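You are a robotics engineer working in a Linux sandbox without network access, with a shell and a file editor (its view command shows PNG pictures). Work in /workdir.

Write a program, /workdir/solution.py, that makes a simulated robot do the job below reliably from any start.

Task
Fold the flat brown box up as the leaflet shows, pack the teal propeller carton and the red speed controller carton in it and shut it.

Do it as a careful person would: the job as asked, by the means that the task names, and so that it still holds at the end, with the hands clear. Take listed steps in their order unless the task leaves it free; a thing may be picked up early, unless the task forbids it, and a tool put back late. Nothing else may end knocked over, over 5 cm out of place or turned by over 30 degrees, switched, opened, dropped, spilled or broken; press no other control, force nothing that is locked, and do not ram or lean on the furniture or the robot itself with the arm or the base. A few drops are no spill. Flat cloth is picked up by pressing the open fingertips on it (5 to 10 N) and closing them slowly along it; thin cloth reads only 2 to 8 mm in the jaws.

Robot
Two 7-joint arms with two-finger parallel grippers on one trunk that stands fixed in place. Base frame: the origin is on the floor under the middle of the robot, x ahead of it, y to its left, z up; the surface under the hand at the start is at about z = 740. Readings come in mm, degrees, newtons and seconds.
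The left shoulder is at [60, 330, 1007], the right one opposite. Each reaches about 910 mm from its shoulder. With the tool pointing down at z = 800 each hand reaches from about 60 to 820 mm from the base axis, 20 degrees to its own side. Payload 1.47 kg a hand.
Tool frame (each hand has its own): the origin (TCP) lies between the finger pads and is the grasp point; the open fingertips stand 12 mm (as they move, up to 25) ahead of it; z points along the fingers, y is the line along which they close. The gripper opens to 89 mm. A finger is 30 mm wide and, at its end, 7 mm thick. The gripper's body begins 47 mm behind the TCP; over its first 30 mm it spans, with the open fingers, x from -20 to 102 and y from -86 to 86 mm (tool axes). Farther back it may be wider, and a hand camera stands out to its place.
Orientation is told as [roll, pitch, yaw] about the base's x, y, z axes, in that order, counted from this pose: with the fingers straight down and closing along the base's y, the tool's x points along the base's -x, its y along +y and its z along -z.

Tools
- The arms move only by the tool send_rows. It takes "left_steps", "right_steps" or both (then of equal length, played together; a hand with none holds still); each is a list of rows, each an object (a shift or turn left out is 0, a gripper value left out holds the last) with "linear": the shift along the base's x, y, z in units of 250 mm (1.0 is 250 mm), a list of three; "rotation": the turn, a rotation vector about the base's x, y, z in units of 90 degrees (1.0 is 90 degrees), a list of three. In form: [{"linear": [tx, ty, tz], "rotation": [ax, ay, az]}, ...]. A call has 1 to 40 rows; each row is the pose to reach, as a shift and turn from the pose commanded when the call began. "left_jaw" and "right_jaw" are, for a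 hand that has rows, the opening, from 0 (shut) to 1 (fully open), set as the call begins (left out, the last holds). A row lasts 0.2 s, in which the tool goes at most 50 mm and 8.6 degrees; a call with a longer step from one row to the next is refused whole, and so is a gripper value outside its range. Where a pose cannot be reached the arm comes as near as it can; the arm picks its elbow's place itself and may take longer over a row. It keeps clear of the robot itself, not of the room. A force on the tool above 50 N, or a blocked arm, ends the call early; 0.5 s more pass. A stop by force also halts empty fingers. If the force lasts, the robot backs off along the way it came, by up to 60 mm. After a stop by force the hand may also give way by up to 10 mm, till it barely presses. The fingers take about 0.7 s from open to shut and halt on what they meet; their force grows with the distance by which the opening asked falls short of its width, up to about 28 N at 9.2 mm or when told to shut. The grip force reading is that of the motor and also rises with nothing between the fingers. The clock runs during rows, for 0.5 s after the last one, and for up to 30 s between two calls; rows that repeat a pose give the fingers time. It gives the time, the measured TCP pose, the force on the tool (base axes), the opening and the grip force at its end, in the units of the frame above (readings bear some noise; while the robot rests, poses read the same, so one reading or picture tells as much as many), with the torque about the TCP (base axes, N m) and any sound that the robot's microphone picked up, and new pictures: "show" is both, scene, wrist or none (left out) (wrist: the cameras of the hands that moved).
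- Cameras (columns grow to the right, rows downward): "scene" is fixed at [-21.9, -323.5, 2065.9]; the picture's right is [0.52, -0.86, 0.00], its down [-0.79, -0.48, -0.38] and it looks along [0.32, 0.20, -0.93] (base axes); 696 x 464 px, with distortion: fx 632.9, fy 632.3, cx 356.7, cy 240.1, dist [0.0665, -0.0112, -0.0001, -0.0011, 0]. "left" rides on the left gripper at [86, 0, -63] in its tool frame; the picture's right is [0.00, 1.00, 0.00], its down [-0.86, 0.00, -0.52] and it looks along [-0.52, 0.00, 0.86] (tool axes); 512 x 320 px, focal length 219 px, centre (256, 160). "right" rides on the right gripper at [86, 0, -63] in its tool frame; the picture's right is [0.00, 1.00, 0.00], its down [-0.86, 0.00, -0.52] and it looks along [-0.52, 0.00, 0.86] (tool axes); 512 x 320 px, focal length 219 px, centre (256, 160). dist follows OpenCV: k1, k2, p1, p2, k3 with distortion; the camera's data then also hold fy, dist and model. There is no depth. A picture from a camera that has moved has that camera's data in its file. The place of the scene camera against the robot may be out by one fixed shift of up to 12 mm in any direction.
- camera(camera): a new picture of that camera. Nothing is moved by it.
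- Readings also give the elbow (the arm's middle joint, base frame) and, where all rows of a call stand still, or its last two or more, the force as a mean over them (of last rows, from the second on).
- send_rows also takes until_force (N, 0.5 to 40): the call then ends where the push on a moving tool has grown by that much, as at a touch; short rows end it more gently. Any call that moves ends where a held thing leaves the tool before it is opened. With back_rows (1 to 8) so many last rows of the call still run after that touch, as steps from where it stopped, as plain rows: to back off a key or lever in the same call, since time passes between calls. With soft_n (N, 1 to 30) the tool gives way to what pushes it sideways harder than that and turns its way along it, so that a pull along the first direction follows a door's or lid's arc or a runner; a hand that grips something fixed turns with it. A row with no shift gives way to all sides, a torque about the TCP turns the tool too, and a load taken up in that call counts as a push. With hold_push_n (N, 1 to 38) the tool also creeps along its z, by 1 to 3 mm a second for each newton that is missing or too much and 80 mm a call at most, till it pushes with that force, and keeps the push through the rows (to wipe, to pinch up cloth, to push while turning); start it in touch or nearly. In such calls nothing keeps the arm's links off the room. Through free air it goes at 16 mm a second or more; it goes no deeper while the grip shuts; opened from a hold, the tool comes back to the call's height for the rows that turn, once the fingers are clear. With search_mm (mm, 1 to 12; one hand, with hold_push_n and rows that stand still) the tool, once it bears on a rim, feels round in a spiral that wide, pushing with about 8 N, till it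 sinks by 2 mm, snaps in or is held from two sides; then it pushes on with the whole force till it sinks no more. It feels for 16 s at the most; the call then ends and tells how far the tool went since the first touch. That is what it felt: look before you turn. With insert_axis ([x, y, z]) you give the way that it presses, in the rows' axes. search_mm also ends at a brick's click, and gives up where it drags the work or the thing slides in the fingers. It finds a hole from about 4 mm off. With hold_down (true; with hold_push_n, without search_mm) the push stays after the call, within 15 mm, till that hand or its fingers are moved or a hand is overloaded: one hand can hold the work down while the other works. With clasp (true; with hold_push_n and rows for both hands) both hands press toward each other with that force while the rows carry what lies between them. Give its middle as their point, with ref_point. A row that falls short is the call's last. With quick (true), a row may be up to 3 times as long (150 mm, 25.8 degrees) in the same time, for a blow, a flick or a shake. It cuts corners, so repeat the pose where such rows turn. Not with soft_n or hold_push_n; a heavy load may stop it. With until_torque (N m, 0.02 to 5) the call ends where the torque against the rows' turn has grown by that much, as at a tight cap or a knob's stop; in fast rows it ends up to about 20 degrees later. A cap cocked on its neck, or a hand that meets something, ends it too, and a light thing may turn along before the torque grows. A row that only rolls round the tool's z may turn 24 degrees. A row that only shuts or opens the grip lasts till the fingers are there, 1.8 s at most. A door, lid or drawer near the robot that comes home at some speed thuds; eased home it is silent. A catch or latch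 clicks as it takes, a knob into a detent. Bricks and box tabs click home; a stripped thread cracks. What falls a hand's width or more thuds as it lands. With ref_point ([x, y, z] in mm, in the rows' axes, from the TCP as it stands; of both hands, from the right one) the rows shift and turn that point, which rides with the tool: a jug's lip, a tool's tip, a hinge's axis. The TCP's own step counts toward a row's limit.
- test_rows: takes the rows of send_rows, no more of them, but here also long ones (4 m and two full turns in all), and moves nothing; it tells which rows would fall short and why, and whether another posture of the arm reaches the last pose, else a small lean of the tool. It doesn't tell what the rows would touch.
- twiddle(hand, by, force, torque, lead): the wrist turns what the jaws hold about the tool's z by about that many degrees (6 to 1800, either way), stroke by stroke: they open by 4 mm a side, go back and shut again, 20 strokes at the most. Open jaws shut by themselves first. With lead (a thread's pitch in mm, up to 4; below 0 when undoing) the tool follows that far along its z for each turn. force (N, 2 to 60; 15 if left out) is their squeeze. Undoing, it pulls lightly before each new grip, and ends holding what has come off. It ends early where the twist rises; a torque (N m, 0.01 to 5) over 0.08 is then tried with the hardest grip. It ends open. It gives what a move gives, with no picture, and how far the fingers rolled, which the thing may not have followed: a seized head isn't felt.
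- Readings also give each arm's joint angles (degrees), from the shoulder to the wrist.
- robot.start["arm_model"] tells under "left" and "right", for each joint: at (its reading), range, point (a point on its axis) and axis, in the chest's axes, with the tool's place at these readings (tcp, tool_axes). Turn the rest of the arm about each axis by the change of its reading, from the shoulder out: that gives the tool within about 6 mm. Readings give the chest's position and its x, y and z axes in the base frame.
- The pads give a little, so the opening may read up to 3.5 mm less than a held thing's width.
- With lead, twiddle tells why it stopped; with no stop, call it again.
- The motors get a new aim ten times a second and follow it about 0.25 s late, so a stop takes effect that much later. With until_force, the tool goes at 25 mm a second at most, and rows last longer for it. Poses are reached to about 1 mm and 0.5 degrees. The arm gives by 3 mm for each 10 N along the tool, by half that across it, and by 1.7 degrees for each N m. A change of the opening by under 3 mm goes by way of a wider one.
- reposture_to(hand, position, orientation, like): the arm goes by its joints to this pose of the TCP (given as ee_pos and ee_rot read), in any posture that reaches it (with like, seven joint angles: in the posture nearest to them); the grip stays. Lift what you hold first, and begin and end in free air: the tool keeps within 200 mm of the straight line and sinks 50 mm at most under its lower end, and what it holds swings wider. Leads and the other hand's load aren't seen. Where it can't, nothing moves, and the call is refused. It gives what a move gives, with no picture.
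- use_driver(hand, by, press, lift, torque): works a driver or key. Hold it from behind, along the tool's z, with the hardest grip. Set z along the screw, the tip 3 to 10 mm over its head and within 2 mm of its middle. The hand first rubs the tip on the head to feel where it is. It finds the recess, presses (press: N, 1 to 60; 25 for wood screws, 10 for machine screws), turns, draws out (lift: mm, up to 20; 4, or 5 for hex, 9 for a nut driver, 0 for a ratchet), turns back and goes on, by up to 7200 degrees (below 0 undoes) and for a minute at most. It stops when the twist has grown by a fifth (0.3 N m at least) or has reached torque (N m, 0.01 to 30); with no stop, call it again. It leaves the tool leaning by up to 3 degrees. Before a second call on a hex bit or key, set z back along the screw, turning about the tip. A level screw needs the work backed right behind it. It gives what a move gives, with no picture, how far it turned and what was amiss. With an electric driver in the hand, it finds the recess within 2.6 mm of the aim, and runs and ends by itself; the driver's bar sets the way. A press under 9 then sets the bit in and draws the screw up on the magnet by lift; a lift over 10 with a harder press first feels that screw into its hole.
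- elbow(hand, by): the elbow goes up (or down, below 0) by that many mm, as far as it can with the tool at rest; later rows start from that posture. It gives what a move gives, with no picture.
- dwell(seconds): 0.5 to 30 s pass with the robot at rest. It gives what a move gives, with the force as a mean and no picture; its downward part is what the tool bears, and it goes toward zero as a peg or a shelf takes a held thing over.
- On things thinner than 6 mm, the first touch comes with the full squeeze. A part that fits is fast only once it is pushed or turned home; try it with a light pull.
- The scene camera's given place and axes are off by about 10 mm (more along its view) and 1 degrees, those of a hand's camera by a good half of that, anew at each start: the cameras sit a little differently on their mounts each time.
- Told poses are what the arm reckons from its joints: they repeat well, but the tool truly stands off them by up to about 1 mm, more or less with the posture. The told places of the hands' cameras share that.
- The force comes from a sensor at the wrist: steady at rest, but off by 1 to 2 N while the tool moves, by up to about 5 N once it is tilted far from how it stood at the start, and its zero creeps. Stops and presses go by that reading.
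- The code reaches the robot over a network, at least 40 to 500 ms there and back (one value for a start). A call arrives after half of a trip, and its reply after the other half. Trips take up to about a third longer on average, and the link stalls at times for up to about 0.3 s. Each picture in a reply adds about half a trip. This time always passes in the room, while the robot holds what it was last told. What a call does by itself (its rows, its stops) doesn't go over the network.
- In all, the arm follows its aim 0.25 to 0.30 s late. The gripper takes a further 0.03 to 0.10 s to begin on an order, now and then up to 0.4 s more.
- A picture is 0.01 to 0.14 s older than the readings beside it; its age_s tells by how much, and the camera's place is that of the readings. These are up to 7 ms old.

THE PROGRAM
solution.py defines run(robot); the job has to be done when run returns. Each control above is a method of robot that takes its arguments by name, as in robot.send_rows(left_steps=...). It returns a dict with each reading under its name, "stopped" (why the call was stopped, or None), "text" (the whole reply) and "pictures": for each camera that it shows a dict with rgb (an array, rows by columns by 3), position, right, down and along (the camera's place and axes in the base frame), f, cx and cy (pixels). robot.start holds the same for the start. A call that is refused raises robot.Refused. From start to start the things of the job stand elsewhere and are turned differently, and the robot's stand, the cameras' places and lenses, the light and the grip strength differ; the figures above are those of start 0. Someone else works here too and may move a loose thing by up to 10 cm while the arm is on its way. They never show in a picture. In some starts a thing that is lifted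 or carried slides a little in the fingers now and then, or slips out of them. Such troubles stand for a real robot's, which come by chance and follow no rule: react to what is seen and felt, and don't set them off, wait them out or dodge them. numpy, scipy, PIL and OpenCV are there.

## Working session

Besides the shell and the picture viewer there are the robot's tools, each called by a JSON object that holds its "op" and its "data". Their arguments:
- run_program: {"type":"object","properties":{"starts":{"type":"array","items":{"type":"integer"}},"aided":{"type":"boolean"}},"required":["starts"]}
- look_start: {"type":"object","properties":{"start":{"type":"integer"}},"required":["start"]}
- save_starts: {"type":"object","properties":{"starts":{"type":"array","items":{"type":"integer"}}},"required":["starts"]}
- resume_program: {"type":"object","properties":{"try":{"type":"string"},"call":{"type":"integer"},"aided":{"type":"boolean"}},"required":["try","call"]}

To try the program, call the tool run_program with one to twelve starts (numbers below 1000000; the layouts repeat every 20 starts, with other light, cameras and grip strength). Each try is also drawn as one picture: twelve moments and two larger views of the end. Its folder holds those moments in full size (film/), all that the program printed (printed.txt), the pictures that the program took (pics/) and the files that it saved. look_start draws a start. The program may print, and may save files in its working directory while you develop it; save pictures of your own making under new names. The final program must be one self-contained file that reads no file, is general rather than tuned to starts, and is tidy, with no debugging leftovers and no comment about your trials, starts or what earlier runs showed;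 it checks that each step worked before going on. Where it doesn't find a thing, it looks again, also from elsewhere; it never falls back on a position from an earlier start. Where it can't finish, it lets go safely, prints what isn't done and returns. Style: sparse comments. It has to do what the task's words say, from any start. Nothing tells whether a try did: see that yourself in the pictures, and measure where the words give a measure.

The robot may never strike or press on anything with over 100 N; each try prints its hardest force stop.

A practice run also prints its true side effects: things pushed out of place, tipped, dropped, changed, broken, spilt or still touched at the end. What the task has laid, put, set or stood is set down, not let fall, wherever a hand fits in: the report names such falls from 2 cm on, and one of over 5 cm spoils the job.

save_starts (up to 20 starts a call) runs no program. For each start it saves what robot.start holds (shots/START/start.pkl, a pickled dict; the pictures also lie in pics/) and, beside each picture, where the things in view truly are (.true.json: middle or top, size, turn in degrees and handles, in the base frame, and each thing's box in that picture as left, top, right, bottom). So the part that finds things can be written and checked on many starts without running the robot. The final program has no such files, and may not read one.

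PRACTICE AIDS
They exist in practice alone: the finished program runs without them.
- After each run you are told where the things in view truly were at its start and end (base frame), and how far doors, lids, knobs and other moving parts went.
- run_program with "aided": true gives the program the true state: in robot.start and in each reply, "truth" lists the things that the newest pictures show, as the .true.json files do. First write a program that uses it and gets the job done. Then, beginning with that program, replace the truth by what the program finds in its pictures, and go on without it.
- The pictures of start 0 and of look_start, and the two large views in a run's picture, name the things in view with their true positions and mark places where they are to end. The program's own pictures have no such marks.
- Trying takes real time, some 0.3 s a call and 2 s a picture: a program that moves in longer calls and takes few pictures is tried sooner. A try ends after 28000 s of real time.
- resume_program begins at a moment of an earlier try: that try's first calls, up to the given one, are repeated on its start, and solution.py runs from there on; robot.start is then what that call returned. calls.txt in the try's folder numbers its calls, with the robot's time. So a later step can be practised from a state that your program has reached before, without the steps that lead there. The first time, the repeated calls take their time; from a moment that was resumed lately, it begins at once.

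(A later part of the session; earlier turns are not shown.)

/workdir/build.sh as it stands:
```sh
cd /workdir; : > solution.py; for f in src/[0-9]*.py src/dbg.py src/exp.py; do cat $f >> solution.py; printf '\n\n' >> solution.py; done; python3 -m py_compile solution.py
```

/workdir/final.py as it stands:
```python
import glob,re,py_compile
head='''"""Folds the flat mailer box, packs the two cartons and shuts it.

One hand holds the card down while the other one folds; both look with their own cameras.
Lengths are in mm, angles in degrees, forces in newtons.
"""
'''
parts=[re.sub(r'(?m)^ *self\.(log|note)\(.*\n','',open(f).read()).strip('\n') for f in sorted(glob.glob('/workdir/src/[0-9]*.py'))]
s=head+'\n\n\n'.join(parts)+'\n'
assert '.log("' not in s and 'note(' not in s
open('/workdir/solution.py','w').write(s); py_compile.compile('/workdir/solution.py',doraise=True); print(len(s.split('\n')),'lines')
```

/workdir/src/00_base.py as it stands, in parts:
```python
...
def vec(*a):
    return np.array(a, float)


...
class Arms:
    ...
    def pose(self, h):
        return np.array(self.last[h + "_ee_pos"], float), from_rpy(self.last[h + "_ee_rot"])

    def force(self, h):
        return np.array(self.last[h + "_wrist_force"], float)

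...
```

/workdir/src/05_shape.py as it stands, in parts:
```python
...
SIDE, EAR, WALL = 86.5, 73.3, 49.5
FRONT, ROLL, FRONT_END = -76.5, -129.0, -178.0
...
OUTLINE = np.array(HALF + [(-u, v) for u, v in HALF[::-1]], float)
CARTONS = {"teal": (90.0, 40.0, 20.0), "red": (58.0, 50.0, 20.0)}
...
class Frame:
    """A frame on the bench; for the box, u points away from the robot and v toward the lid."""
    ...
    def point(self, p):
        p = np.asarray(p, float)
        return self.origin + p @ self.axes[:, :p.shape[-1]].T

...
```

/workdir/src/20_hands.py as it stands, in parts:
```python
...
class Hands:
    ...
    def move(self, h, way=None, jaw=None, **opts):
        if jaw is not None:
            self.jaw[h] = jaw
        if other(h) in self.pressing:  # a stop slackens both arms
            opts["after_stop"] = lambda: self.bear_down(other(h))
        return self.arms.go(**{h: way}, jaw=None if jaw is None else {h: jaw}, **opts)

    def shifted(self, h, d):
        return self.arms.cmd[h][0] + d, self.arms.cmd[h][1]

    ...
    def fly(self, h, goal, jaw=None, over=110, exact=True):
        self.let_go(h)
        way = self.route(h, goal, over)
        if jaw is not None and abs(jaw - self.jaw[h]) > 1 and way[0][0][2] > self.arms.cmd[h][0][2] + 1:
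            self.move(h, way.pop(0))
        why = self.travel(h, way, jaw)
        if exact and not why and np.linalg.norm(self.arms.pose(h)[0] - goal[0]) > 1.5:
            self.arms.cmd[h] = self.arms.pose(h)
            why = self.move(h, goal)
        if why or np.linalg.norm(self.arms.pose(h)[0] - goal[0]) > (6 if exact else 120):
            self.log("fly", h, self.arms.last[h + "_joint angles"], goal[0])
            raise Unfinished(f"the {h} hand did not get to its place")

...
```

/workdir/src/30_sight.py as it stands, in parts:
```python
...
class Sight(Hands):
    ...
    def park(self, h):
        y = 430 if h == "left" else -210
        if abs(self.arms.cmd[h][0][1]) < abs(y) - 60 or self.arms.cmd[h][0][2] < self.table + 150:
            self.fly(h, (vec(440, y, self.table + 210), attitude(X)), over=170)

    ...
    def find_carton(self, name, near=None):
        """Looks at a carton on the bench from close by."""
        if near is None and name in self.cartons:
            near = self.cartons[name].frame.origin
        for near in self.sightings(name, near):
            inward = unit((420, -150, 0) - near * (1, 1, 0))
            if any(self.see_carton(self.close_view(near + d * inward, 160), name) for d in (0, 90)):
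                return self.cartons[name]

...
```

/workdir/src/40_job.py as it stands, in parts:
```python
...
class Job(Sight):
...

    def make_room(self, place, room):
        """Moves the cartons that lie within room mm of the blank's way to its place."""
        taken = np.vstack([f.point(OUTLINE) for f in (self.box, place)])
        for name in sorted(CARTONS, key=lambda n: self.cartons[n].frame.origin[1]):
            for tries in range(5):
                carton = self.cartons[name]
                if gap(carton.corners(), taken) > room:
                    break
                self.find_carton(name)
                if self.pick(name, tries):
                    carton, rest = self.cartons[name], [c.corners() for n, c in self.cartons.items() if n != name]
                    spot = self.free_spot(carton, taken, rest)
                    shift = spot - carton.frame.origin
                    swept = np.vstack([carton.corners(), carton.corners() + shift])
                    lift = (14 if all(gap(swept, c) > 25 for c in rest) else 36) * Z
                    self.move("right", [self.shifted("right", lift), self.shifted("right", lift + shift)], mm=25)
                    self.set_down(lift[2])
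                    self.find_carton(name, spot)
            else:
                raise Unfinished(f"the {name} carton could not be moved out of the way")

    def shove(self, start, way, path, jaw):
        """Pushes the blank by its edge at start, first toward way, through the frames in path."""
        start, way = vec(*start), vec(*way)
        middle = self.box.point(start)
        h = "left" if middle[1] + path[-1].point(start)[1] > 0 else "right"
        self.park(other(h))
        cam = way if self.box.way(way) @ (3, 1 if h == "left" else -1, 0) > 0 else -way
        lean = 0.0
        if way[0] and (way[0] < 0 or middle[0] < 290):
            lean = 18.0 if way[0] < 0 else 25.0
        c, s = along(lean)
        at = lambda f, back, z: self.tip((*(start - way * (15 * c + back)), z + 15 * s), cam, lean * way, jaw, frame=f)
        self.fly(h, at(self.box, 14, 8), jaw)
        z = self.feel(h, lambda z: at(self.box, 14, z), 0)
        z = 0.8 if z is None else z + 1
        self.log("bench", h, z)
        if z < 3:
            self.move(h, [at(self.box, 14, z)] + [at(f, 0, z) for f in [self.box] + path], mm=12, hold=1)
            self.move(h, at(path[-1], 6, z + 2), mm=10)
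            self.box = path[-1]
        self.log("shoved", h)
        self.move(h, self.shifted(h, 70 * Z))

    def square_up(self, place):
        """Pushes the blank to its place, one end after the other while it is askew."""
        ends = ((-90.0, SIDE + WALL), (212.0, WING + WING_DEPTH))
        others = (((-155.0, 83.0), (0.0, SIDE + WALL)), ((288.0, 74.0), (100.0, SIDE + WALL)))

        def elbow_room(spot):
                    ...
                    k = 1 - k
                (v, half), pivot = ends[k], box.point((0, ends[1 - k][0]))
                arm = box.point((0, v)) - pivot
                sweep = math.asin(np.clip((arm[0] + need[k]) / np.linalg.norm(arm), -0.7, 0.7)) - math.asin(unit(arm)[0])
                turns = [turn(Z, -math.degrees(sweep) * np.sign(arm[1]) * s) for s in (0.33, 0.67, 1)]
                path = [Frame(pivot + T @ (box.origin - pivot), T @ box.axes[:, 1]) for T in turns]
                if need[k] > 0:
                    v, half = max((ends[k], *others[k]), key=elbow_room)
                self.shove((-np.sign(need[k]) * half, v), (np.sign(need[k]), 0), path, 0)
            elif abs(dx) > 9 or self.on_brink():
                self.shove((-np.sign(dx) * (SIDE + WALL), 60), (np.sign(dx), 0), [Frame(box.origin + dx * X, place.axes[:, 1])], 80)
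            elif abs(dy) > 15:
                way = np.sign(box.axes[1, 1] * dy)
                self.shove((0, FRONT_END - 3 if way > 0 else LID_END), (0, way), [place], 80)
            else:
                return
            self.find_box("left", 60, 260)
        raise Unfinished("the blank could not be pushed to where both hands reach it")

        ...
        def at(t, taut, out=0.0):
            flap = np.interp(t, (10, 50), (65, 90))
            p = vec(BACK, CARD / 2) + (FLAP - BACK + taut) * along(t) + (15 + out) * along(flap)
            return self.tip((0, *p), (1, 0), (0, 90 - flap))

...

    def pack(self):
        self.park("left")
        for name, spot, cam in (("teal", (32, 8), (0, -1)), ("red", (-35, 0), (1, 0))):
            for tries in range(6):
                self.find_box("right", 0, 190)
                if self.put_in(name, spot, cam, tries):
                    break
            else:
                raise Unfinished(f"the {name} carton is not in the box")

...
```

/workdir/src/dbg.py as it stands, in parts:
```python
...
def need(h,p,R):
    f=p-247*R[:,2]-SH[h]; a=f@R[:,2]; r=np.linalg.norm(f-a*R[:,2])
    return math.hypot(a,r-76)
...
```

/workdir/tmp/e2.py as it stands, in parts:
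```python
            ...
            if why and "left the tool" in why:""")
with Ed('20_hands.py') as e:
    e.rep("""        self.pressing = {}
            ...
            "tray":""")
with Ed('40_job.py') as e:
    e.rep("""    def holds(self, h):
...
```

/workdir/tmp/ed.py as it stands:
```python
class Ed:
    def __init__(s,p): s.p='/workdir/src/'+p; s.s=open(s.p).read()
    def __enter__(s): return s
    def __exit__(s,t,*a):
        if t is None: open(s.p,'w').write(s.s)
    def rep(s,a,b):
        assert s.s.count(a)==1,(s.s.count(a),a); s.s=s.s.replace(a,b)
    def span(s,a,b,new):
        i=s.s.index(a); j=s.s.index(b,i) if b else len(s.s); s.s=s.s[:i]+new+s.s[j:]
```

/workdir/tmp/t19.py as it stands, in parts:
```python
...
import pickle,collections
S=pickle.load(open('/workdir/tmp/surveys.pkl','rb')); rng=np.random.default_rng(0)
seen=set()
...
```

{"op": "run_program", "data": {"starts": [209]}}

```text
start 209: the program ran to its end; ended at 125 s after 77 calls; force stops 0; side effects: none; picture: runs/090_start209/film.png
truly, at the start (base frame, mm): flat brown box middle [470.0, 155.0, 741.0], turned -150.0 degrees; teal propeller carton middle [441.0, -232.0, 750.0], turned -133.0 degrees; flat brown box inside top [471.0, 154.0, 743.0], turned -150.0 degrees; red speed controller carton middle [688.0, -273.0, 750.0], turned 168.0 degrees; flat brown box front wall middle [419.0, 243.0, 741.0], turned to -0.0 degrees (shut 90.0, open 0.0); flat brown box wall top middle [405.0, 267.0, 741.0], turned to -0.0 degrees (shut 90.0, open 0.0); flat brown box right side middle [373.0, 100.0, 741.0], turned to 0.0 degrees (shut 90.0, open 0.0); flat brown box right front ear middle [322.0, 189.0, 741.0], turned to -0.0 degrees (shut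 90.0, open 0.0); flat brown box inner wall middle [392.0, 291.0, 741.0], turned to 0.0 degrees (shut 90.0, open 0.0); flat brown box right lid wing middle [482.0, -69.0, 741.0], turned to 0.0 degrees (shut 90.0, open 0.0); flat brown box left side middle [566.0, 211.0, 741.0], turned to 0.0 degrees (shut 90.0, open 0.0); flat brown box back wall middle [520.0, 67.0, 741.0], turned to -0.0 degrees (shut 90.0, open 0.0); flat brown box left front ear middle [515.0, 299.0, 741.0], turned to -0.0 degrees (shut 90.0, open 0.0); flat brown box right back ear middle [424.0, 13.0, 741.0], turned to 0.0 degrees (shut 90.0, open 0.0); flat brown box left back ear middle [616.0, 123.0, 741.0], turned to 0.0 degrees (shut 90.0, open 0.0); flat brown box lid flap middle [614.0, -95.0, 741.0], turned to 0.0 degrees (shut 90.0, open 0.0)
truly, at the end (base frame, mm): flat brown box middle [485.0, 146.0, 742.0], turned -178.0 degrees; teal propeller carton middle [466.0, -229.0, 750.0], turned -132.0 degrees; flat brown box inside top [485.0, 145.0, 743.0], turned -178.0 degrees; red speed controller carton middle [688.0, -273.0, 750.0], turned 168.0 degrees; flat brown box lid flap middle [494.0, -142.0, 742.0], turned to 0.0 degrees (shut 90.0, open 0.0); flat brown box lid middle [491.0, -51.0, 742.0], turned to 0.0 degrees (shut 90.0, open 0.0); flat brown box inner wall middle [479.0, 303.0, 742.0], turned to -0.0 degrees (shut 90.0, open 0.0); flat brown box right lid wing middle [390.0, -57.0, 742.0], turned to 0.0 degrees (shut 90.0, open 0.0); flat brown box left lid wing middle [592.0, -50.0, 742.0], turned to 0.0 degrees (shut 90.0, open 0.0); flat brown box wall top middle [480.0, 276.0, 742.0], turned to -0.0 degrees (shut 90.0, open 0.0); flat brown box front wall middle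 [481.0, 248.0, 742.0], turned to 0.0 degrees (shut 90.0, open 0.0); flat brown box right front ear middle [370.0, 245.0, 742.0], turned to -0.0 degrees (shut 90.0, open 0.0); flat brown box back wall middle [488.0, 45.0, 742.0], turned to -0.0 degrees (shut 90.0, open 0.0); flat brown box left front ear middle [592.0, 252.0, 742.0], turned to 0.1 degrees (shut 90.0, open 0.0); flat brown box right back ear middle [377.0, 42.0, 742.0], turned to 0.0 degrees (shut 90.0, open 0.0); flat brown box left back ear middle [599.0, 49.0, 742.0], turned to 0.0 degrees (shut 90.0, open 0.0)
truly, parts that move: flat brown box front wall turns from 90 (shut) to 0 (open) degrees: -0 at the start, -0 to -0 on the way, 0 at the end; flat brown box wall top turns from 90 (shut) to 0 (open) degrees: -0 at the start, -0 to -0 on the way, -0 at the end; flat brown box right side turns from 90 (shut) to 0 (open) degrees: 0 at the start, -0.1 to 0 on the way, -0.1 at the end; flat brown box right front ear turns from 90 (shut) to 0 (open) degrees: -0 at the start, -0 to -0 on the way, -0 at the end; flat brown box inner wall turns from 90 (shut) to 0 (open) degrees: 0 at the start, 0 to 0 on the way, -0 at the end; flat brown box right lid wing turns from 90 (shut) to 0 (open) degrees: 0 at the start, 0 to 0 on the way, 0 at the end; flat brown box left side turns from 90 (shut) to 0 (open) degrees: 0 at the start, 0 to 0 on the way, 0 at the end; flat brown box back wall turns from 90 (shut) to 0 (open) degrees: -0 at the start, -0 to -0 on the way, -0 at the end
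```

```bash
cd /workdir && cut -c1-220 runs/090_start209/log.txt; cat src/00_base.py
```

```text
4s repost r  -439 -297 [-0.1 0.1 -0.1] [ -5 -30  28 139   8  49  18] 
8s repost l  363 345 [-0.2 0.0 -0.1] [ 13 -29   8 141  -4  49  23] 
   see 3 l flat [476.1 157.6 30.0] 36.5 [9.0 20.2] 
   see 3 l flat teal 20.0 [437.1 -229.2] 1.00 
   see 3 l flat red 20.0 [684.1 -272.0] 0.89 
   see 7 l flat [468.5 164.4 30.0] 30.6 [10.4 10.2] 
   see 7 l flat [468.3 154.1 29.7] 0.4 [1.1 7.8 -0.6 0.0 -0.3 0.1] 
48s edge l 316.5  [93.5 -86.1 177.7] F [-0.2 -0.4 -0.2] 
48s place r [482.19733257 177.61896667 740.        ]  [-121.8 303.3 269.6] F [-1.1 -1.2 -0.9] 
   see 8 l flat [468.3 154.2 29.7] 40.1 [14.6 19.8] 
55s square l 13.9 23.5 29.7  [-48.3 32.8 249.0] F [-0.3 -0.6 0.0] 
72s bench r 1.0  [150.4 213.6 4.7] F [-5.0 -1.3 7.4] 
77s shoved r  [141.5 215.3 4.6] F [-2.6 -0.5 2.5] 
   see 9 l flat [434.3 149.4 12.2] 38.8 [15.1 20.5] 
89s square l 47.9 28.2 12.2  [-49.2 55.6 248.5] F [-0.2 -0.1 -0.5] 
97s bench l 0.8  [-163.5 -90.5 4.6] F [0.3 -0.3 -0.1] 
101s shoved l  [-155.4 -89.7 8.7] F [0.2 -0.3 -0.2] 
   see 10 l flat [483.2 145.6 1.7] 40.0 [16.5 20.2] 
106s square l -1.0 32.0 1.7  [-58.6 49.6 248.9] F [-0.3 -0.1 -0.2] 
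119s fly r [-17.4, 23.0, 33.6, 132.0, -26.1, 29.6, 125.3] [ 493.2610293  -191.7718694   763.63126677]  [0.8 336.3 1.8] F [-1.3 -0.1 2.9] 
Stopped: the right hand did not get to its place. Not done: make room, raise the sides, turn the ears in, raise and lock the front wall, raise the back wall, fold the lid's wings and flap, pack the cartons, shut the lid.
  File "solution.py", line 1031, in square_up
    self.shove((0, FRONT_END - 3 if way > 0 else LID_END), (0, way), [place], 80)
    ~~~~~~~~~~^^^^^^^^^^^^^^^^^^^^^^^^^^^^^^^^^^^^^^^^^^^^^^^^^^^^^^^^^^^^^^^^^^^
  File "solution.py", line 991, in shove
    self.fly(h, at(self.box, 14, 8), jaw)
    ~~~~~~~~^^^^^^^^^^^^^^^^^^^^^^^^^^^^^
  File "solution.py", line 657, in fly
    raise Unfinished(f"the {h} hand did not get to its place")
<run_path>.Unfinished: the right hand did not get to its place

edge 316.1973325675227 [(58, '[395.4 -240.0]', '[510.4 280.0]'), (25, '[300.4 465.0]', '[510.4 635.0]')]
{}{'shove': -350, 'give_up': -349}
import contextlib
import math
import re
import numpy as np
import cv2
from scipy.optimize import least_squares, minimize
from scipy.spatial.transform import Rotation as Rot

DOWN = np.diag([-1.0, 1.0, -1.0])
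X, Y, Z = np.eye(3)
HANDS = ("left", "right")
SHOULDERS = {"left": np.array([60.0, 330, 1007]), "right": np.array([60.0, -330, 1007])}
READY = np.array([20.0, -25, 0, 140, 0, 50, 20])  # elbow up, the camera ahead of the hand


def vec(*a):
    return np.array(a, float)


def unit(v):
    v = np.asarray(v, float)
    return v / np.linalg.norm(v)


def turn(axis, deg):
    return Rot.from_rotvec(unit(axis) * math.radians(deg)).as_matrix()


def rotvec(R):
    return np.degrees(Rot.from_matrix(R).as_rotvec())


def from_rpy(rpy):
    return Rot.from_euler("xyz", rpy, degrees=True).as_matrix() @ DOWN


def to_rpy(R):
    return Rot.from_matrix(R @ DOWN).as_euler("xyz", degrees=True)


def blend(a, b, s):
    w = Rot.from_matrix(b[1] @ a[1].T).as_rotvec()
    return a[0] + (b[0] - a[0]) * s, Rot.from_rotvec(w * s).as_matrix() @ a[1]


def stop_row(why):
    row = re.search(r"row (\d+)", why)
    return int(row.group(1)) if row else 1


def linkage(model, angles):
    """The elbow, the TCP and the tool's axes at these joint angles, in the chest's frame."""
    R, t, joints = np.eye(3), np.zeros(3), []
    for at, point, axis, angle in zip(model["at"], np.array(model["point"]), model["axis"], angles):
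        joints.append(R @ point + t)
        S = turn(axis, angle - at)
        R, t = R @ S, R @ (point - S @ point) + t
    return joints[3], R @ model["tcp"] + t, R @ np.transpose(model["tool_axes"])


class Arms:
    """Absolute poses (position, rotation matrix) on top of the relative rows."""

    def __init__(self, robot):
        self.robot = robot
        self.last = robot.start
        self.cmd = {h: self.pose(h) for h in HANDS}
        self.heard = []

    def pose(self, h):
        return np.array(self.last[h + "_ee_pos"], float), from_rpy(self.last[h + "_ee_rot"])

    def force(self, h):
        return np.array(self.last[h + "_wrist_force"], float)

    def width(self, h):
        return self.last[h + "_width"]

    def reposture(self, h, pose, like, elbow_y):
        """Goes to the pose by the joints, starting from the angles like, with the elbow near elbow_y."""
        model, chest = self.robot.start["arm_model"][h], np.array(self.last["chest position"])

        def misses(q):
            elbow, p, R = linkage(model, q)
            return np.hstack([p + chest - pose[0], 4 * rotvec(R @ pose[1].T), 0.3 * (elbow[1] - elbow_y), 0.03 * (q - like)])

        low, high = np.transpose(model["range"])
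        angles = least_squares(misses, np.clip(like, low + 1, high - 1), bounds=(low, high)).x
        try:
            self.last = self.robot.reposture_to(hand=h, position=pose[0].tolist(), orientation=to_rpy(pose[1]).tolist(),
                                                like=angles.tolist())
            self.cmd[h] = self.pose(h)
        except self.robot.Refused:
            pass

    def rows(self, h, poses):
        p0, R0 = self.cmd[h]
        return [{"linear": ((p - p0) / 250).tolist(), "rotation": (rotvec(R @ R0.T) / 90).tolist()} for p, R in poses]

    def steps(self, ways, mm, deg):
        """Cuts the ways into rows of at most mm and deg, the hands keeping step."""
        ways = {h: [self.cmd[h]] + w for h, w in ways.items()}
        path = {h: [] for h in ways}
        for i in range(max(len(w) for w in ways.values()) - 1):
            n = max(max(np.linalg.norm(w[i + 1][0] - w[i][0]) / mm,
                        np.linalg.norm(rotvec(w[i + 1][1] @ w[i][1].T)) / deg) for w in ways.values())
            n = max(1, math.ceil(n - 1e-6))
            for h, w in ways.items():
                path[h] += [blend(w[i], w[i + 1], k / n) for k in range(1, n + 1)]
        return path

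    def go(self, left=None, right=None, jaw=None, mm=40.0, deg=8.0, hold=0, after_stop=None, **opts):
        """Passes through the poses given for each hand; jaw is in mm. Gives the reason if it is stopped."""
        ways = {h: w if isinstance(w, list) else [w] for h, w in (("left", left), ("right", right)) if w is not None}
        for h in jaw or {}:
            ways.setdefault(h, [self.cmd[h]])
        legs = max(len(w) for w in ways.values()) + hold
        ways = {h: w + w[-1:] * (legs - len(w)) for h, w in ways.items()}
        while any(ways.values()):
            path, n = self.steps(ways, mm, deg), 40
            for h, p in path.items():
                n = min([n] + [k for k, q in enumerate(p) if np.linalg.norm(rotvec(q[1] @ self.cmd[h][1].T)) > 150])
            args = {h + "_steps": self.rows(h, p[:n]) for h, p in path.items()}
            args.update({h + "_jaw": float(np.clip(w / 89.0, 0, 1)) for h, w in (jaw or {}).items()})
            idle = {h: self.pose(h) for h in HANDS if h not in path}
            self.last = self.robot.send_rows(**args, **opts)
            for sounds in re.findall(r"heard: (.*)", self.last["text"]):
                self.heard += re.findall(r"\w+", sounds)
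            for h in path:
                self.cmd[h] = self.reached(h, path[h][:n])
            why = self.last["stopped"]
            if why:
                self.cmd.update(idle)
                if after_stop:
                    after_stop()
            if why and "left the tool" in why:
                n, why = max(1, stop_row(why) - 1), None
            if why:
                return why
            ways = {h: p[n:] for h, p in path.items()}

    def reached(self, h, rows):
        why = self.last["stopped"]
        if not why:
            short = f"{h} hand out of reach" in self.last["text"]
            (p, R), give = self.pose(h), np.linalg.norm(self.force(h))
            off = max(np.linalg.norm(p - rows[-1][0]), np.linalg.norm(rotvec(R @ rows[-1][1].T)))
            return (p, R) if short and off > 1.5 + 0.5 * give else rows[-1]
        if "on the row's line" not in why:
            return self.pose(h)
        rows = [self.cmd[h]] + rows[:stop_row(why)]
        fine = [blend(a, b, s) for a, b in zip(rows[-5:], rows[-5:][1:]) for s in np.linspace(0, 1, 21)]
        return min(fine, key=lambda q: np.linalg.norm(q[0] - self.pose(h)[0]))
```

```bash
cd /workdir && grep -n "def gap" -A14 src/*.py && grep -n "def point" -B12 -A12 src/05_shape.py && python3 - <<'E'
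import sys
sys.path.insert(0,'/workdir/tmp')
from ed import Ed
with Ed('40_job.py') as e:
    e.rep('''    def make_room(self, place, room):
        """Moves the cartons that lie within room mm of the blank's way to its place."""
        taken = np.vstack([f.point(OUTLINE) for f in (self.box, place)])
''','''    def make_room(self, place, room, *more):
        """Moves the cartons that lie within room mm of the blank's way to its place, or of more ground."""
        taken = np.vstack([self.box.point(OUTLINE), place.point(OUTLINE), *more])
''')
    e.rep('''    def shove(self, start, way, path, jaw):
        """Pushes the blank by its edge at start, first toward way, through the frames in path."""
        start, way = vec(*start), vec(*way)
''','''    def shove(self, place, start, way, path, jaw):
        """Pushes the blank toward its place by its edge at start, first toward way, through the frames in path."""
        start, way = vec(*start), vec(*way)
        fingers = [self.box.point(start - 44 * way + s * (jaw / 2 + 8) * way[::-1]) for s in (1, -1)]
        self.make_room(place, 12, path[-1].point(OUTLINE), fingers)
''')
    e.rep('''        self.fly(h, at(self.box, 14, 8), jaw)
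        z = self.feel''','''        self.fly(h, at(self.box, 14, 27), jaw)
        z = self.feel''')
    e.rep('''        self.move(h, self.shifted(h, 70 * Z))

    def square_up''','''        self.move(h, self.shifted(h, 70 * Z))
        if z > 8:
            self.park("left")
            for name in CARTONS:
                self.find_carton(name)

    def square_up''')
    e.rep("self.shove((-np.sign(need[k])","self.shove(place, (-np.sign(need[k])")
    e.rep('''                self.shove((-np.sign(dx) * (SIDE + WALL), 60), (np.sign(dx), 0), [Frame(box.origin + dx * X, place.axes[:, 1])], 80)
''','''                goal = Frame(box.origin + dx * X, place.axes[:, 1])
                self.shove(place, (-np.sign(dx) * (SIDE + WALL), 60), (np.sign(dx), 0), [goal], 80)
''')
    e.rep("self.shove((0, FRONT_END","self.shove(place, (0, FRONT_END")
with Ed('20_hands.py') as e:
    e.rep('''        if exact and not why and np.linalg.norm(self.arms.pose(h)[0] - goal[0]) > 1.5:
''','''        if exact and not why and np.linalg.norm(self.arms.pose(h)[0] - goal[0]) > 1.5 + 0.3 * np.linalg.norm(self.arms.force(h)):
''')
E
bash build.sh
```

```text
src/05_shape.py:52:def gap(a, b):
src/05_shape.py-53-    """The distance between the convex hulls of two sets of points on the bench; below 0 if they overlap."""
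src/05_shape.py-54-    hull = cv2.convexHull((a[:, None, :2] - b[None, :, :2]).reshape(-1, 2).astype(np.float32))
src/05_shape.py-55-    return -cv2.pointPolygonTest(hull, (0.0, 0.0), True)
src/05_shape.py-56-
src/05_shape.py-57-
src/05_shape.py-58-class Carton:
src/05_shape.py-59-    """A carton lying with its length along frame's v; size is length, width, height."""
src/05_shape.py-60-
src/05_shape.py-61-    def __init__(self, frame, size):
src/05_shape.py-62-        self.frame, self.size = frame, size
src/05_shape.py-63-
src/05_shape.py-64-    def corners(self):
src/05_shape.py-65-        return self.frame.point(np.array([(-1, -1), (1, -1), (1, 1), (-1, 1)]) * (self.size[1] / 2, self.size[0] / 2))
src/05_shape.py-66-
26-    return vec(BACK, CARD / 2) + (LID - BACK) * along(wall) + d * along(total)
27-
28-
29-class Frame:
30-    """A frame on the bench; for the box, u points away from the robot and v toward the lid."""
31-
32-    def __init__(self, origin, v):
33-        self.origin = np.array(origin, float)
34-        v = unit([v[0], v[1], 0])
35-        u = np.cross(v, Z)
36-        self.axes = np.column_stack([u if u[0] > 0 else -u, v, Z])
37-
38:    def point(self, p):
39-        p = np.asarray(p, float)
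40-        return self.origin + p @ self.axes[:, :p.shape[-1]].T
41-
42-    def way(self, d):
43-        return self.axes[:, :len(d)] @ np.asarray(d, float)
44-
45-    def local(self, p):
46-        return (np.asarray(p, float) - self.origin) @ self.axes
47-
48-    def skew(self):
49-        return math.degrees(math.atan2(self.axes[1, 0], self.axes[0, 0]))
50-
```

```bash
cd /workdir && python3 - <<'E'
import sys
sys.path.insert(0,'/workdir/tmp')
from ed import Ed
with Ed('40_job.py') as e:
    e.rep('''        if z > 8:
            self.park("left")
            for name in CARTONS:
''','''        if z > 8:  # too high for the card: a carton lies where none was seen
            for name in CARTONS:
''')
    e.rep('''    def pack(self):
        self.park("left")
''','''    def pack(self):
''')
with Ed('30_sight.py') as e:
    e.rep('''        """Looks at a carton on the bench from close by."""
''','''        """Looks at a carton on the bench from close by."""
        self.park("left")
''')
E
bash build.sh
```

```text
(no output)
```

{"op": "run_program", "data": {"starts": [209]}}

```text
start 209: the program ran to its end; ended at 623 s after 366 calls; force stops 0; side effects: none; picture: runs/091_start209/film.png
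truly, at the start (base frame, mm): flat brown box middle [470.0, 155.0, 741.0], turned -150.0 degrees; teal propeller carton middle [441.0, -232.0, 750.0], turned -133.0 degrees; flat brown box inside top [471.0, 154.0, 743.0], turned -150.0 degrees; red speed controller carton middle [688.0, -273.0, 750.0], turned 168.0 degrees; flat brown box front wall middle [419.0, 243.0, 741.0], turned to -0.0 degrees (shut 90.0, open 0.0); flat brown box wall top middle [405.0, 267.0, 741.0], turned to -0.0 degrees (shut 90.0, open 0.0); flat brown box right side middle [373.0, 100.0, 741.0], turned to 0.0 degrees (shut 90.0, open 0.0); flat brown box right front ear middle [322.0, 189.0, 741.0], turned to -0.0 degrees (shut 90.0, open 0.0); flat brown box inner wall middle [392.0, 291.0, 741.0], turned to 0.0 degrees (shut 90.0, open 0.0); flat brown box right lid wing middle [482.0, -69.0, 741.0], turned to 0.0 degrees (shut 90.0, open 0.0); flat brown box left side middle [566.0, 211.0, 741.0], turned to 0.0 degrees (shut 90.0, open 0.0); flat brown box back wall middle [520.0, 67.0, 741.0], turned to -0.0 degrees (shut 90.0, open 0.0); flat brown box left front ear middle [515.0, 299.0, 741.0], turned to -0.0 degrees (shut 90.0, open 0.0); flat brown box right back ear middle [424.0, 13.0, 741.0], turned to 0.0 degrees (shut 90.0, open 0.0); flat brown box left back ear middle [616.0, 123.0, 741.0], turned to 0.0 degrees (shut 90.0, open 0.0); flat brown box lid flap middle [614.0, -95.0, 741.0], turned to 0.0 degrees (shut 90.0, open 0.0)
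truly, at the end (base frame, mm): flat brown box middle [495.0, 282.0, 741.0], turned 179.0 degrees; teal propeller carton middle [410.0, -306.0, 750.0], turned -133.0 degrees; flat brown box inside top [495.0, 281.0, 743.0], turned 179.0 degrees; red speed controller carton middle [688.0, -273.0, 750.0], turned 168.0 degrees; flat brown box lid flap middle [490.0, 31.0, 861.0], turned to 18.7 degrees (shut 90.0, open 0.0); flat brown box lid middle [492.0, 104.0, 807.0], turned to -0.4 degrees (shut 90.0, open 0.0); flat brown box right lid wing middle [391.0, 103.0, 808.0], turned to 0.1 degrees (shut 90.0, open 0.0); flat brown box left lid wing middle [592.0, 100.0, 808.0], turned to 0.0 degrees (shut 90.0, open 0.0); flat brown box back wall middle [493.0, 185.0, 755.0], turned to 32.9 degrees (shut 90.0, open 0.0); flat brown box right back ear middle [434.0, 212.0, 767.0], turned to 94.1 degrees (shut 90.0, open 0.0); flat brown box left back ear middle [553.0, 210.0, 767.0], turned to 93.6 degrees (shut 90.0, open 0.0); flat brown box right side middle [408.0, 284.0, 766.0], turned to 88.7 degrees (shut 90.0, open 0.0); flat brown box left side middle [582.0, 281.0, 766.0], turned to 88.7 degrees (shut 90.0, open 0.0); flat brown box wall top middle [496.0, 356.0, 791.0], turned to 78.8 degrees (shut 90.0, open 0.0); flat brown box inner wall middle [496.0, 352.0, 768.0], turned to 100.2 degrees (shut 90.0, open 0.0); flat brown box front wall middle [496.0, 359.0, 766.0], turned to 89.5 degrees (shut 90.0, open 0.0)
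truly, parts that move: flat brown box front wall turns from 90 (shut) to 0 (open) degrees: -0 at the start, -0.2 to 91.8 on the way, 89.5 at the end; flat brown box wall top turns from 90 (shut) to 0 (open) degrees: -0 at the start, -0 to 80.7 on the way, 78.8 at the end; flat brown box right side turns from 90 (shut) to 0 (open) degrees: 0 at the start, -0.1 to 160.2 on the way, 88.7 at the end; flat brown box right front ear turns from 90 (shut) to 0 (open) degrees: -0 at the start, -75.5 to 172.1 on the way, 89.6 at the end; flat brown box inner wall turns from 90 (shut) to 0 (open) degrees: 0 at the start, 0 to 123.6 on the way, 100.2 at the end; flat brown box right lid wing turns from 90 (shut) to 0 (open) degrees: 0 at the start, 0 to 0.1 on the way, 0.1 at the end; flat brown box left side turns from 90 (shut) to 0 (open) degrees: 0 at the start, 0 to 160.1 on the way, 88.7 at the end; flat brown box back wall turns from 90 (shut) to 0 (open) degrees: -0 at the start, -0 to 87.2 on the way, 32.9 at the end
```

```bash
cd /workdir && cut -c1-200 runs/091_start209/log.txt | head -40; echo ...; cut -c1-200 runs/091_start209/log.txt | tail -60; sed -n 300,350p src/40_job.py
```

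```text
4s repost r  -439 -297 [-0.2 0.3 -0.3] [ -5 -30  28 139   8  49  18] 
8s repost l  363 348 [0.2 0.8 -0.5] [ 14 -29   7 142  -5  48  24] 
   see 3 l flat [475.7 157.2 30.0] 36.6 [9.0 20.3] 
   see 3 l flat teal 20.0 [437.0 -228.8] 1.00 
   see 3 l flat red 20.0 [683.0 -272.1] 0.89 
   see 7 l flat [468.3 164.1 30.2] 30.5 [9.7 10.4] 
   see 7 l flat [468.3 154.1 29.7] 0.4 [1.4 7.5 -0.6 -0.0 -0.3 0.1] 
48s edge l 316.4  [92.3 -86.2 178.3] F [-0.1 -0.3 0.0] 
48s place r [481.87423999 178.05039773 740.        ]  [-122.0 303.4 269.8] F [-1.1 -1.1 -0.8] 
   see 8 l flat [468.2 154.3 29.6] 40.1 [14.8 19.7] 
56s square l 13.6 23.8 29.6  [-48.5 33.1 249.3] F [-0.0 -0.4 0.1] 
74s bench r 0.8  [150.3 211.3 4.4] F [-3.9 -1.8 4.2] 
78s shoved r  [143.0 211.8 7.4] F [-0.6 -0.7 -0.6] 
   see 9 l flat [433.3 149.5 11.9] 38.5 [15.2 20.3] 
89s square l 48.6 28.6 11.9  [-48.8 56.2 249.1] F [-0.2 -0.4 -0.2] 
98s bench l 0.8  [-163.9 -89.7 5.0] F [0.4 -0.2 -0.1] 
102s shoved l  [-156.3 -89.7 9.7] F [0.2 -0.3 -0.4] 
   see 10 l flat [483.0 145.8 1.4] 40.6 [15.6 20.6] 
107s square l -1.1 32.3 1.4  [-59.9 50.9 249.1] F [-0.4 -0.0 0.1] 
   see 11 r flat teal 20.0 [435.9 -230.2] 1.00 
   see 12 r flat teal 20.0 [392.4 -307.9] 0.99 
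   see 13 r flat teal 20.0 [394.6 -306.6] 0.99 
135s gripped r 39.2  [-99.3 449.7 3.2] F [-0.0 0.3 -0.1] 
138s down r 39.2 0.2 stopped [-87.8 453.8 3.1] F [-0.2 -0.1 -0.2] 
   see 14 r flat teal 20.0 [405.2 -303.8] 0.99 
157s bench r 0.9  [1.2 338.5 -0.0] F [-0.4 1.5 4.2] 
160s shoved r  [0.2 329.7 3.2] F [-0.1 0.0 -0.1] 
   see 15 l flat [484.3 178.0 0.0] 44.2 [16.6 20.6] 
170s square l -2.4 0.1 0.0  [-57.9 60.3 249.0] F [-0.2 -0.0 0.3] 
   see 19 r flat [488.7 184.1 -0.6] 39.8 [15.9 18.8] 
   see 19 r flat [485.0 179.8 -0.0] 0.3 [1.6 -4.2 -0.1 -0.2 0.1 -0.6] 
   see 23 l flat [483.6 187.9 0.4] 33.3 [8.7 8.9] 
   see 23 l flat [483.8 177.8 0.1] 0.3 [1.4 7.8 -0.3 0.0 -0.3 0.1] 
230s edge l 315.9  [1.2 -111.6 178.0] F [-0.1 -0.2 0.0] 
   see 24 l flat [484.0 177.5 0.0] 36.3 [17.1 15.6] 
250s touch r 4.3  [-0.3 15.2 4.4] F [-0.6 1.0 4.8] 
257s eased r 4  [0.4 14.1 3.3] F [-1.8 0.5 29.0] 
257s hold r  [0.4 14.1 3.3] F [-1.8 0.5 29.0] 
   see 25 l flat [485.5 178.8 0.1] 28.4 [14.2 9.9] 
264s bench l 0.5 -302.9  [125.0 -10.2 2.7] F [-0.5 -0.6 3.4]  H [-1.9 0.4 29.1] [-1.3 28.1 24.2]
...
   see 36 l ears [488.2 179.5 -0.4] 20.0 [10.8 5.5] 
478s bench l 0.3 -170.8  [-0.7 -167.8 2.5] F [-3.2 -1.6 7.3]  H [-1.2 -0.6 28.8] [-1.0 52.7 24.1]
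481s preload l -8.9 13.2 1  [0.4 -158.1 3.0] F [1.2 -13.5 1.6]  H [-1.7 0.4 29.7] [-1.0 52.9 24.1]
482s arc l 6 12.6  [0.2 -157.6 8.2] F [0.2 -13.0 0.3]  H [-2.0 1.2 30.0] [-1.3 53.4 24.2]
485s arc l 15 14.1  [0.2 -155.6 15.7] F [0.0 -14.5 1.8]  H [-2.2 1.9 30.5] [-1.3 53.9 24.2]
487s arc l 30 13.3  [0.4 -150.2 27.8] F [-0.7 -13.7 3.6]  H [-2.3 2.3 30.8] [-1.3 54.1 24.2]
489s arc l 65 12.7  [0.5 -128.1 47.4] F [-3.7 -8.4 10.5]  H [-2.0 2.3 30.4] [-1.3 54.2 24.2]
   see 37 l ears [488.5 179.6 -0.2] 19.7 [10.2 3.8] 
511s carried l  [0.6 -40.0 83.6] F [-1.3 -1.4 2.2]  H [-1.7 1.8 29.9] [-1.5 54.1 24.2]
514s rest l  [0.3 -140.7 112.9] F [-0.3 -0.4 0.0]  H [-2.0 1.9 30.0] [-1.5 54.1 24.2]
522s roll l -39 66  [0.5 -39.3 66.4] F [-0.2 -3.0 3.0]  H [-1.6 1.5 29.7] [-1.4 53.9 24.2]
524s roll l -43 57  [0.8 -40.7 58.6] F [-0.8 0.3 3.9]  H [-1.4 1.5 29.6] [-1.4 53.9 24.2]
525s roll l -46 49  [0.8 -43.8 50.6] F [-0.3 -0.1 4.1]  H [-1.6 1.5 29.9] [-1.4 53.9 24.2]
526s roll l -45 42  [0.9 -43.1 44.0] F [-0.9 0.0 4.6]  H [-1.4 1.5 29.8] [-1.4 53.9 24.2]
528s roll l -43 34  [0.8 -41.1 35.6] F [-0.1 0.1 3.5]  H [-1.3 1.2 29.8] [-1.4 53.8 24.2]
529s roll l -46 24  [2.1 -41.6 30.2] F [-1.6 3.0 11.5]  H [-1.1 0.8 29.5] [-1.4 53.8 24.2]
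531s roll l -54 18  [2.1 -44.2 26.5] F [-3.8 10.6 15.0]  H [-1.1 0.6 29.4] [-1.4 53.8 24.2]
532s wedge l -59.7 18  [2.3 -48.6 22.7] F [0.0 12.6 6.5]  H [-1.1 0.0 29.4] [-0.9 53.6 24.0]
533s wedge l -61.3 15  [2.2 -52.8 19.6] F [0.3 9.0 6.6]  H [-0.8 0.1 29.2] [-0.9 53.5 24.0]
535s wedge l -66.1 15  [2.0 -55.5 18.2] F [1.1 12.8 3.9]  H [-0.8 -0.3 28.8] [-0.9 53.2 24.0]
536s wedge l -66.8 12  [2.3 -56.1 16.7] F [-0.4 12.8 7.9]  H [-0.2 -1.1 28.6] [-1.1 53.3 24.0]
537s wedge l -68.6 9  [2.5 -56.3 15.1] F [-1.3 16.0 9.8]  H [-0.0 -1.8 28.0] [-1.1 53.1 24.0]
538s wedge l -68.1 6  [2.6 -56.5 12.6] F [-1.6 14.1 11.2]  H [-0.1 -1.9 27.9] [-1.1 52.9 24.0]
539s wedge l -69.6 3  [2.6 -56.6 12.5] F [-5.6 15.2 17.8]  H [0.3 -2.6 27.4] [-1.1 52.8 24.0]
540s wedge l -71.8 0  [2.9 -56.9 11.9] F [-8.4 18.1 23.4]  H [0.6 -2.9 27.0] [-0.9 52.3 24.1]
542s wedge l -73.0 -2  [2.9 -57.3 11.3] F [-9.5 19.3 26.5]  H [0.9 -3.4 26.8] [-0.9 52.1 24.1]
543s wedge l -74.0 -4  [3.2 -57.2 10.7] F [-9.8 20.6 28.7]  H [0.8 -3.8 26.4] [-0.8 52.0 24.1]
544s wedge l -74.3 -6  [3.4 -57.4 10.3] F [-12.2 20.4 32.7]  H [1.5 -4.1 26.1] [-0.8 51.8 24.1]
548s rolled l ['click', 'click']  [0.4 -40.2 119.8] F [-0.0 -0.3 0.2]  H [0.3 -3.2 27.6] [-1.0 51.8 24.2]
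   see 38 r tray [487.7 180.6 -0.5] 29.7 [14.8 11.4] 
564s touch l 4.7  [0.1 29.8 4.7] F [-2.4 -0.9 6.5] 
570s eased l 3  [1.2 30.1 3.5] F [-2.1 -0.1 29.9] 
570s hold l  [1.2 30.1 3.5] F [-2.1 -0.1 29.9] 
   see 39 r tray [489.3 180.1 -0.5] 29.8 [14.1 10.6] 
580s bench r 0.7 -168.2  [-0.8 296.2 2.9] F [-3.9 1.1 7.1]  H [-1.5 0.1 29.3] [-0.5 16.9 24.5]
583s preload r -8.8 12.8 1  [0.6 288.8 2.9] F [-1.2 12.4 3.1]  H [-1.8 -0.6 29.5] [-0.5 16.8 24.5]
585s arc r 6 11.9  [0.4 288.3 6.2] F [0.5 11.5 -0.2]  H [-0.7 -1.0 29.0] [-0.4 16.5 24.4]
587s arc r 15 13.9  [0.1 287.4 12.1] F [-0.5 13.8 0.0]  H [-0.8 -1.9 29.2] [-0.2 15.8 24.5]
589s arc r 30 14.3  [0.4 284.4 20.0] F [-0.4 15.3 0.8]  H [-0.7 -3.6 29.7] [-0.3 14.6 24.5]
591s arc r 55 12.1  [0.3 269.4 35.9] F [-2.5 9.7 7.1]  H [-0.8 -3.8 29.7] [-0.3 14.3 24.5]
   see 40 r tray [489.7 183.0 -0.6] 28.7 [13.7 8.7] 
607s flap r 3.3  [0.4 276.1 15.3] F [1.4 2.1 0.0]  H [-0.9 -3.5 29.5] [-0.5 17.4 24.5]
Stopped: 'truth'. Not done: raise the back wall, fold the lid's wings and flap, pack the cartons, shut the lid.
Traceback (most recent call last):
  File "solution.py", line 1560, in run
    step()
    ~~~~^^
  File "solution.py", line 1341, in back
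    if self.swing(h):
       ~~~~~~~~~~^^^
  File "solution.py", line 1325, in swing
    self.log("swing", h)
    ~~~~~~~~^^^^^^^^^^^^
  File "solution.py", line 1585, in _log
    if tag in DEEP: r=dict(r,truth=self.robot.camera(camera='scene')['truth']+r['truth'])
                                   ~~~~~~~~~~~~~~~~~~~~~~~~~~~~~~~~~^^^^^^^^^
KeyError: 'truth'

edge 318.5370323046895 [(58, '[392.9 -235.0]', '[507.9 280.0]'), (25, '[297.9 465.0]', '[507.9 635.0]')]
{'stand_by': 630, 'ear': 625}{'shove': -354, 'feel': -357}
        pinched = self.arms.width(h)
        self.move(h, at(-3, -32, jaw=18), jaw=18, hold=1)
        self.move(h, at(-3, -32, 80, jaw=18), mm=15)
        self.log("ear", h, pinched)
        return pinched > 5.5

    def ears(self):
        for h in HANDS:
            if h == "right":
                self.hold("left", 40 if self.end_of("left") == 1 else -16)
            for s in (1, -1):
                for _ in range(3):
                    self.check(h)
                    if self.ear(h, s):
                        break
                else:
                    raise Unfinished("an ear could not be folded in")
        self.stage = "ears"

    def front(self):
        h = self.hand_at(-1)
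        if other(h) not in self.pressing:
            self.hold(other(h), 40)
        for preload in PRELOADS:
            self.check(h)
            if self.pry(h, (0, ROLL), (0, -1), 49, (1, 0), 65, preload):
                break
        else:
            raise Unfinished("the front wall could not be lifted")
        self.check(h)
        self.lift_front(h)
        way = ((-165, 60), (-140, 60), (-115, 70), (-95, 78), (-75, 80), (-58, 79), (-46, 74), (-39, 66), (-43, 57))
        for _ in range(4):
            if self.roll(h, way):
                return
            self.stage = "front up"
            self.stand_by(h)
            self.hold(other(h), 40)
            way = ((-165, 55), (-135, 55), (-110, 62), (-85, 63), (-65, 60), (-50, 56))  # the inner wall now stays bent
        raise Unfinished("the inner wall's tabs did not click into the base")

    def lift_front(self, h):
        """Carries the inner wall's edge up on a pad till the front wall stands against the ears."""
        at = lambda v, z: self.tip((0, v, z), (1, 0), (0, -10), 40, (0, -1))
        self.fly(h, at(-185, 8), 40)
        way = ((-168, 8), (-160, 20), (-150, 35), (-135, 52), (-115, 68), (-95, 78), (-76, 82), (-60, 80))
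        self.move(h, [at(*p) for p in way], mm=6, hold=1)
        self.log("carried", h)
        self.move(h, [at(-100, 85), at(-150, 80), at(-160, 110)], mm=15)
        self.log("rest", h)
```

View /workdir/runs/091_start209/film.png

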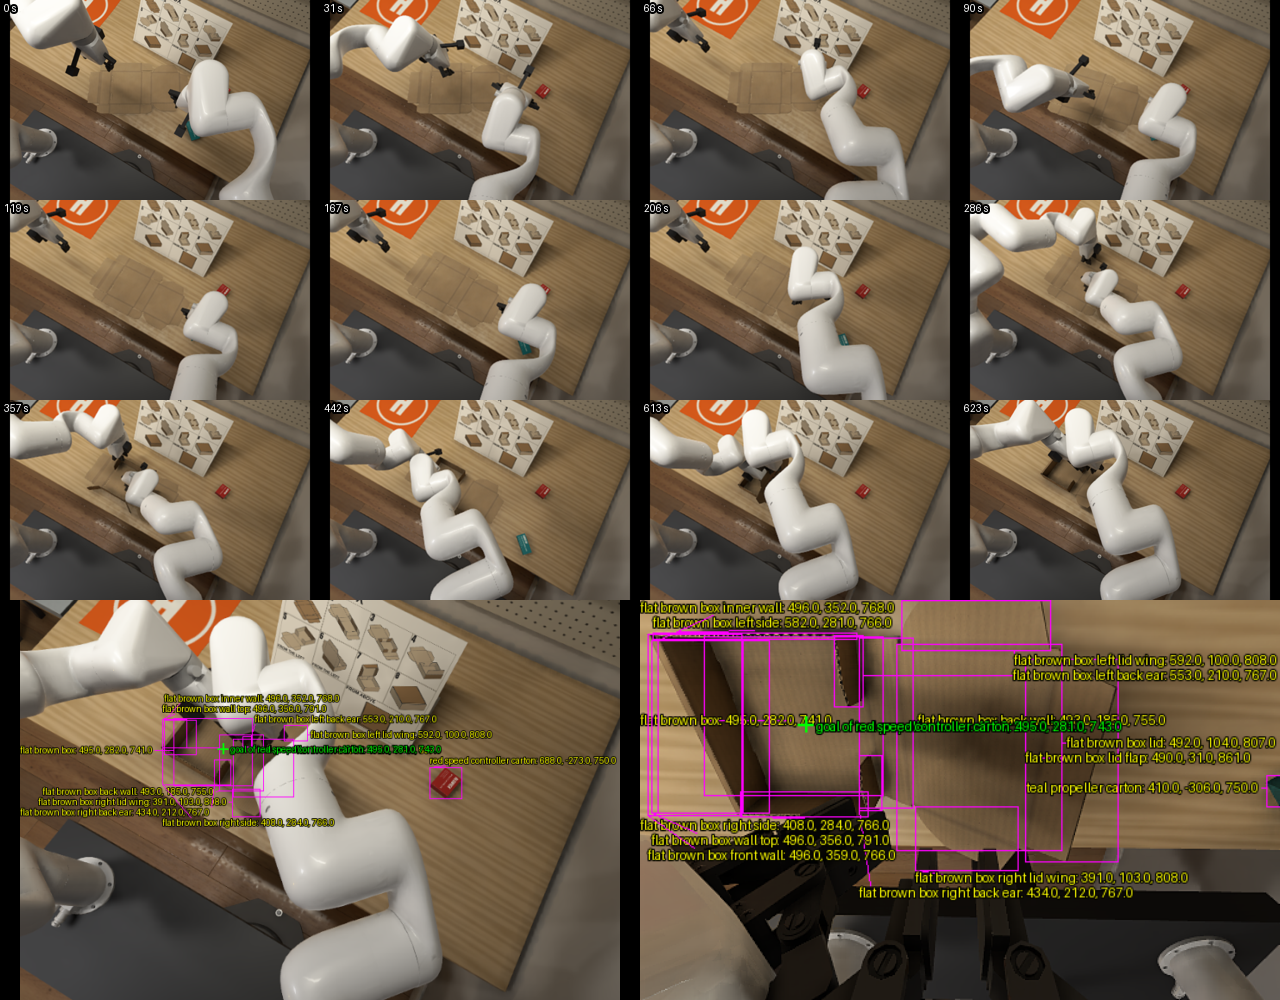

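```bash
cd /workdir && sed -i "s/    if tag in DEEP: r=dict/    if tag in DEEP and 'truth' in r: r=dict/" src/dbg.py && python3 final.py
```

```text
1530 lines
```

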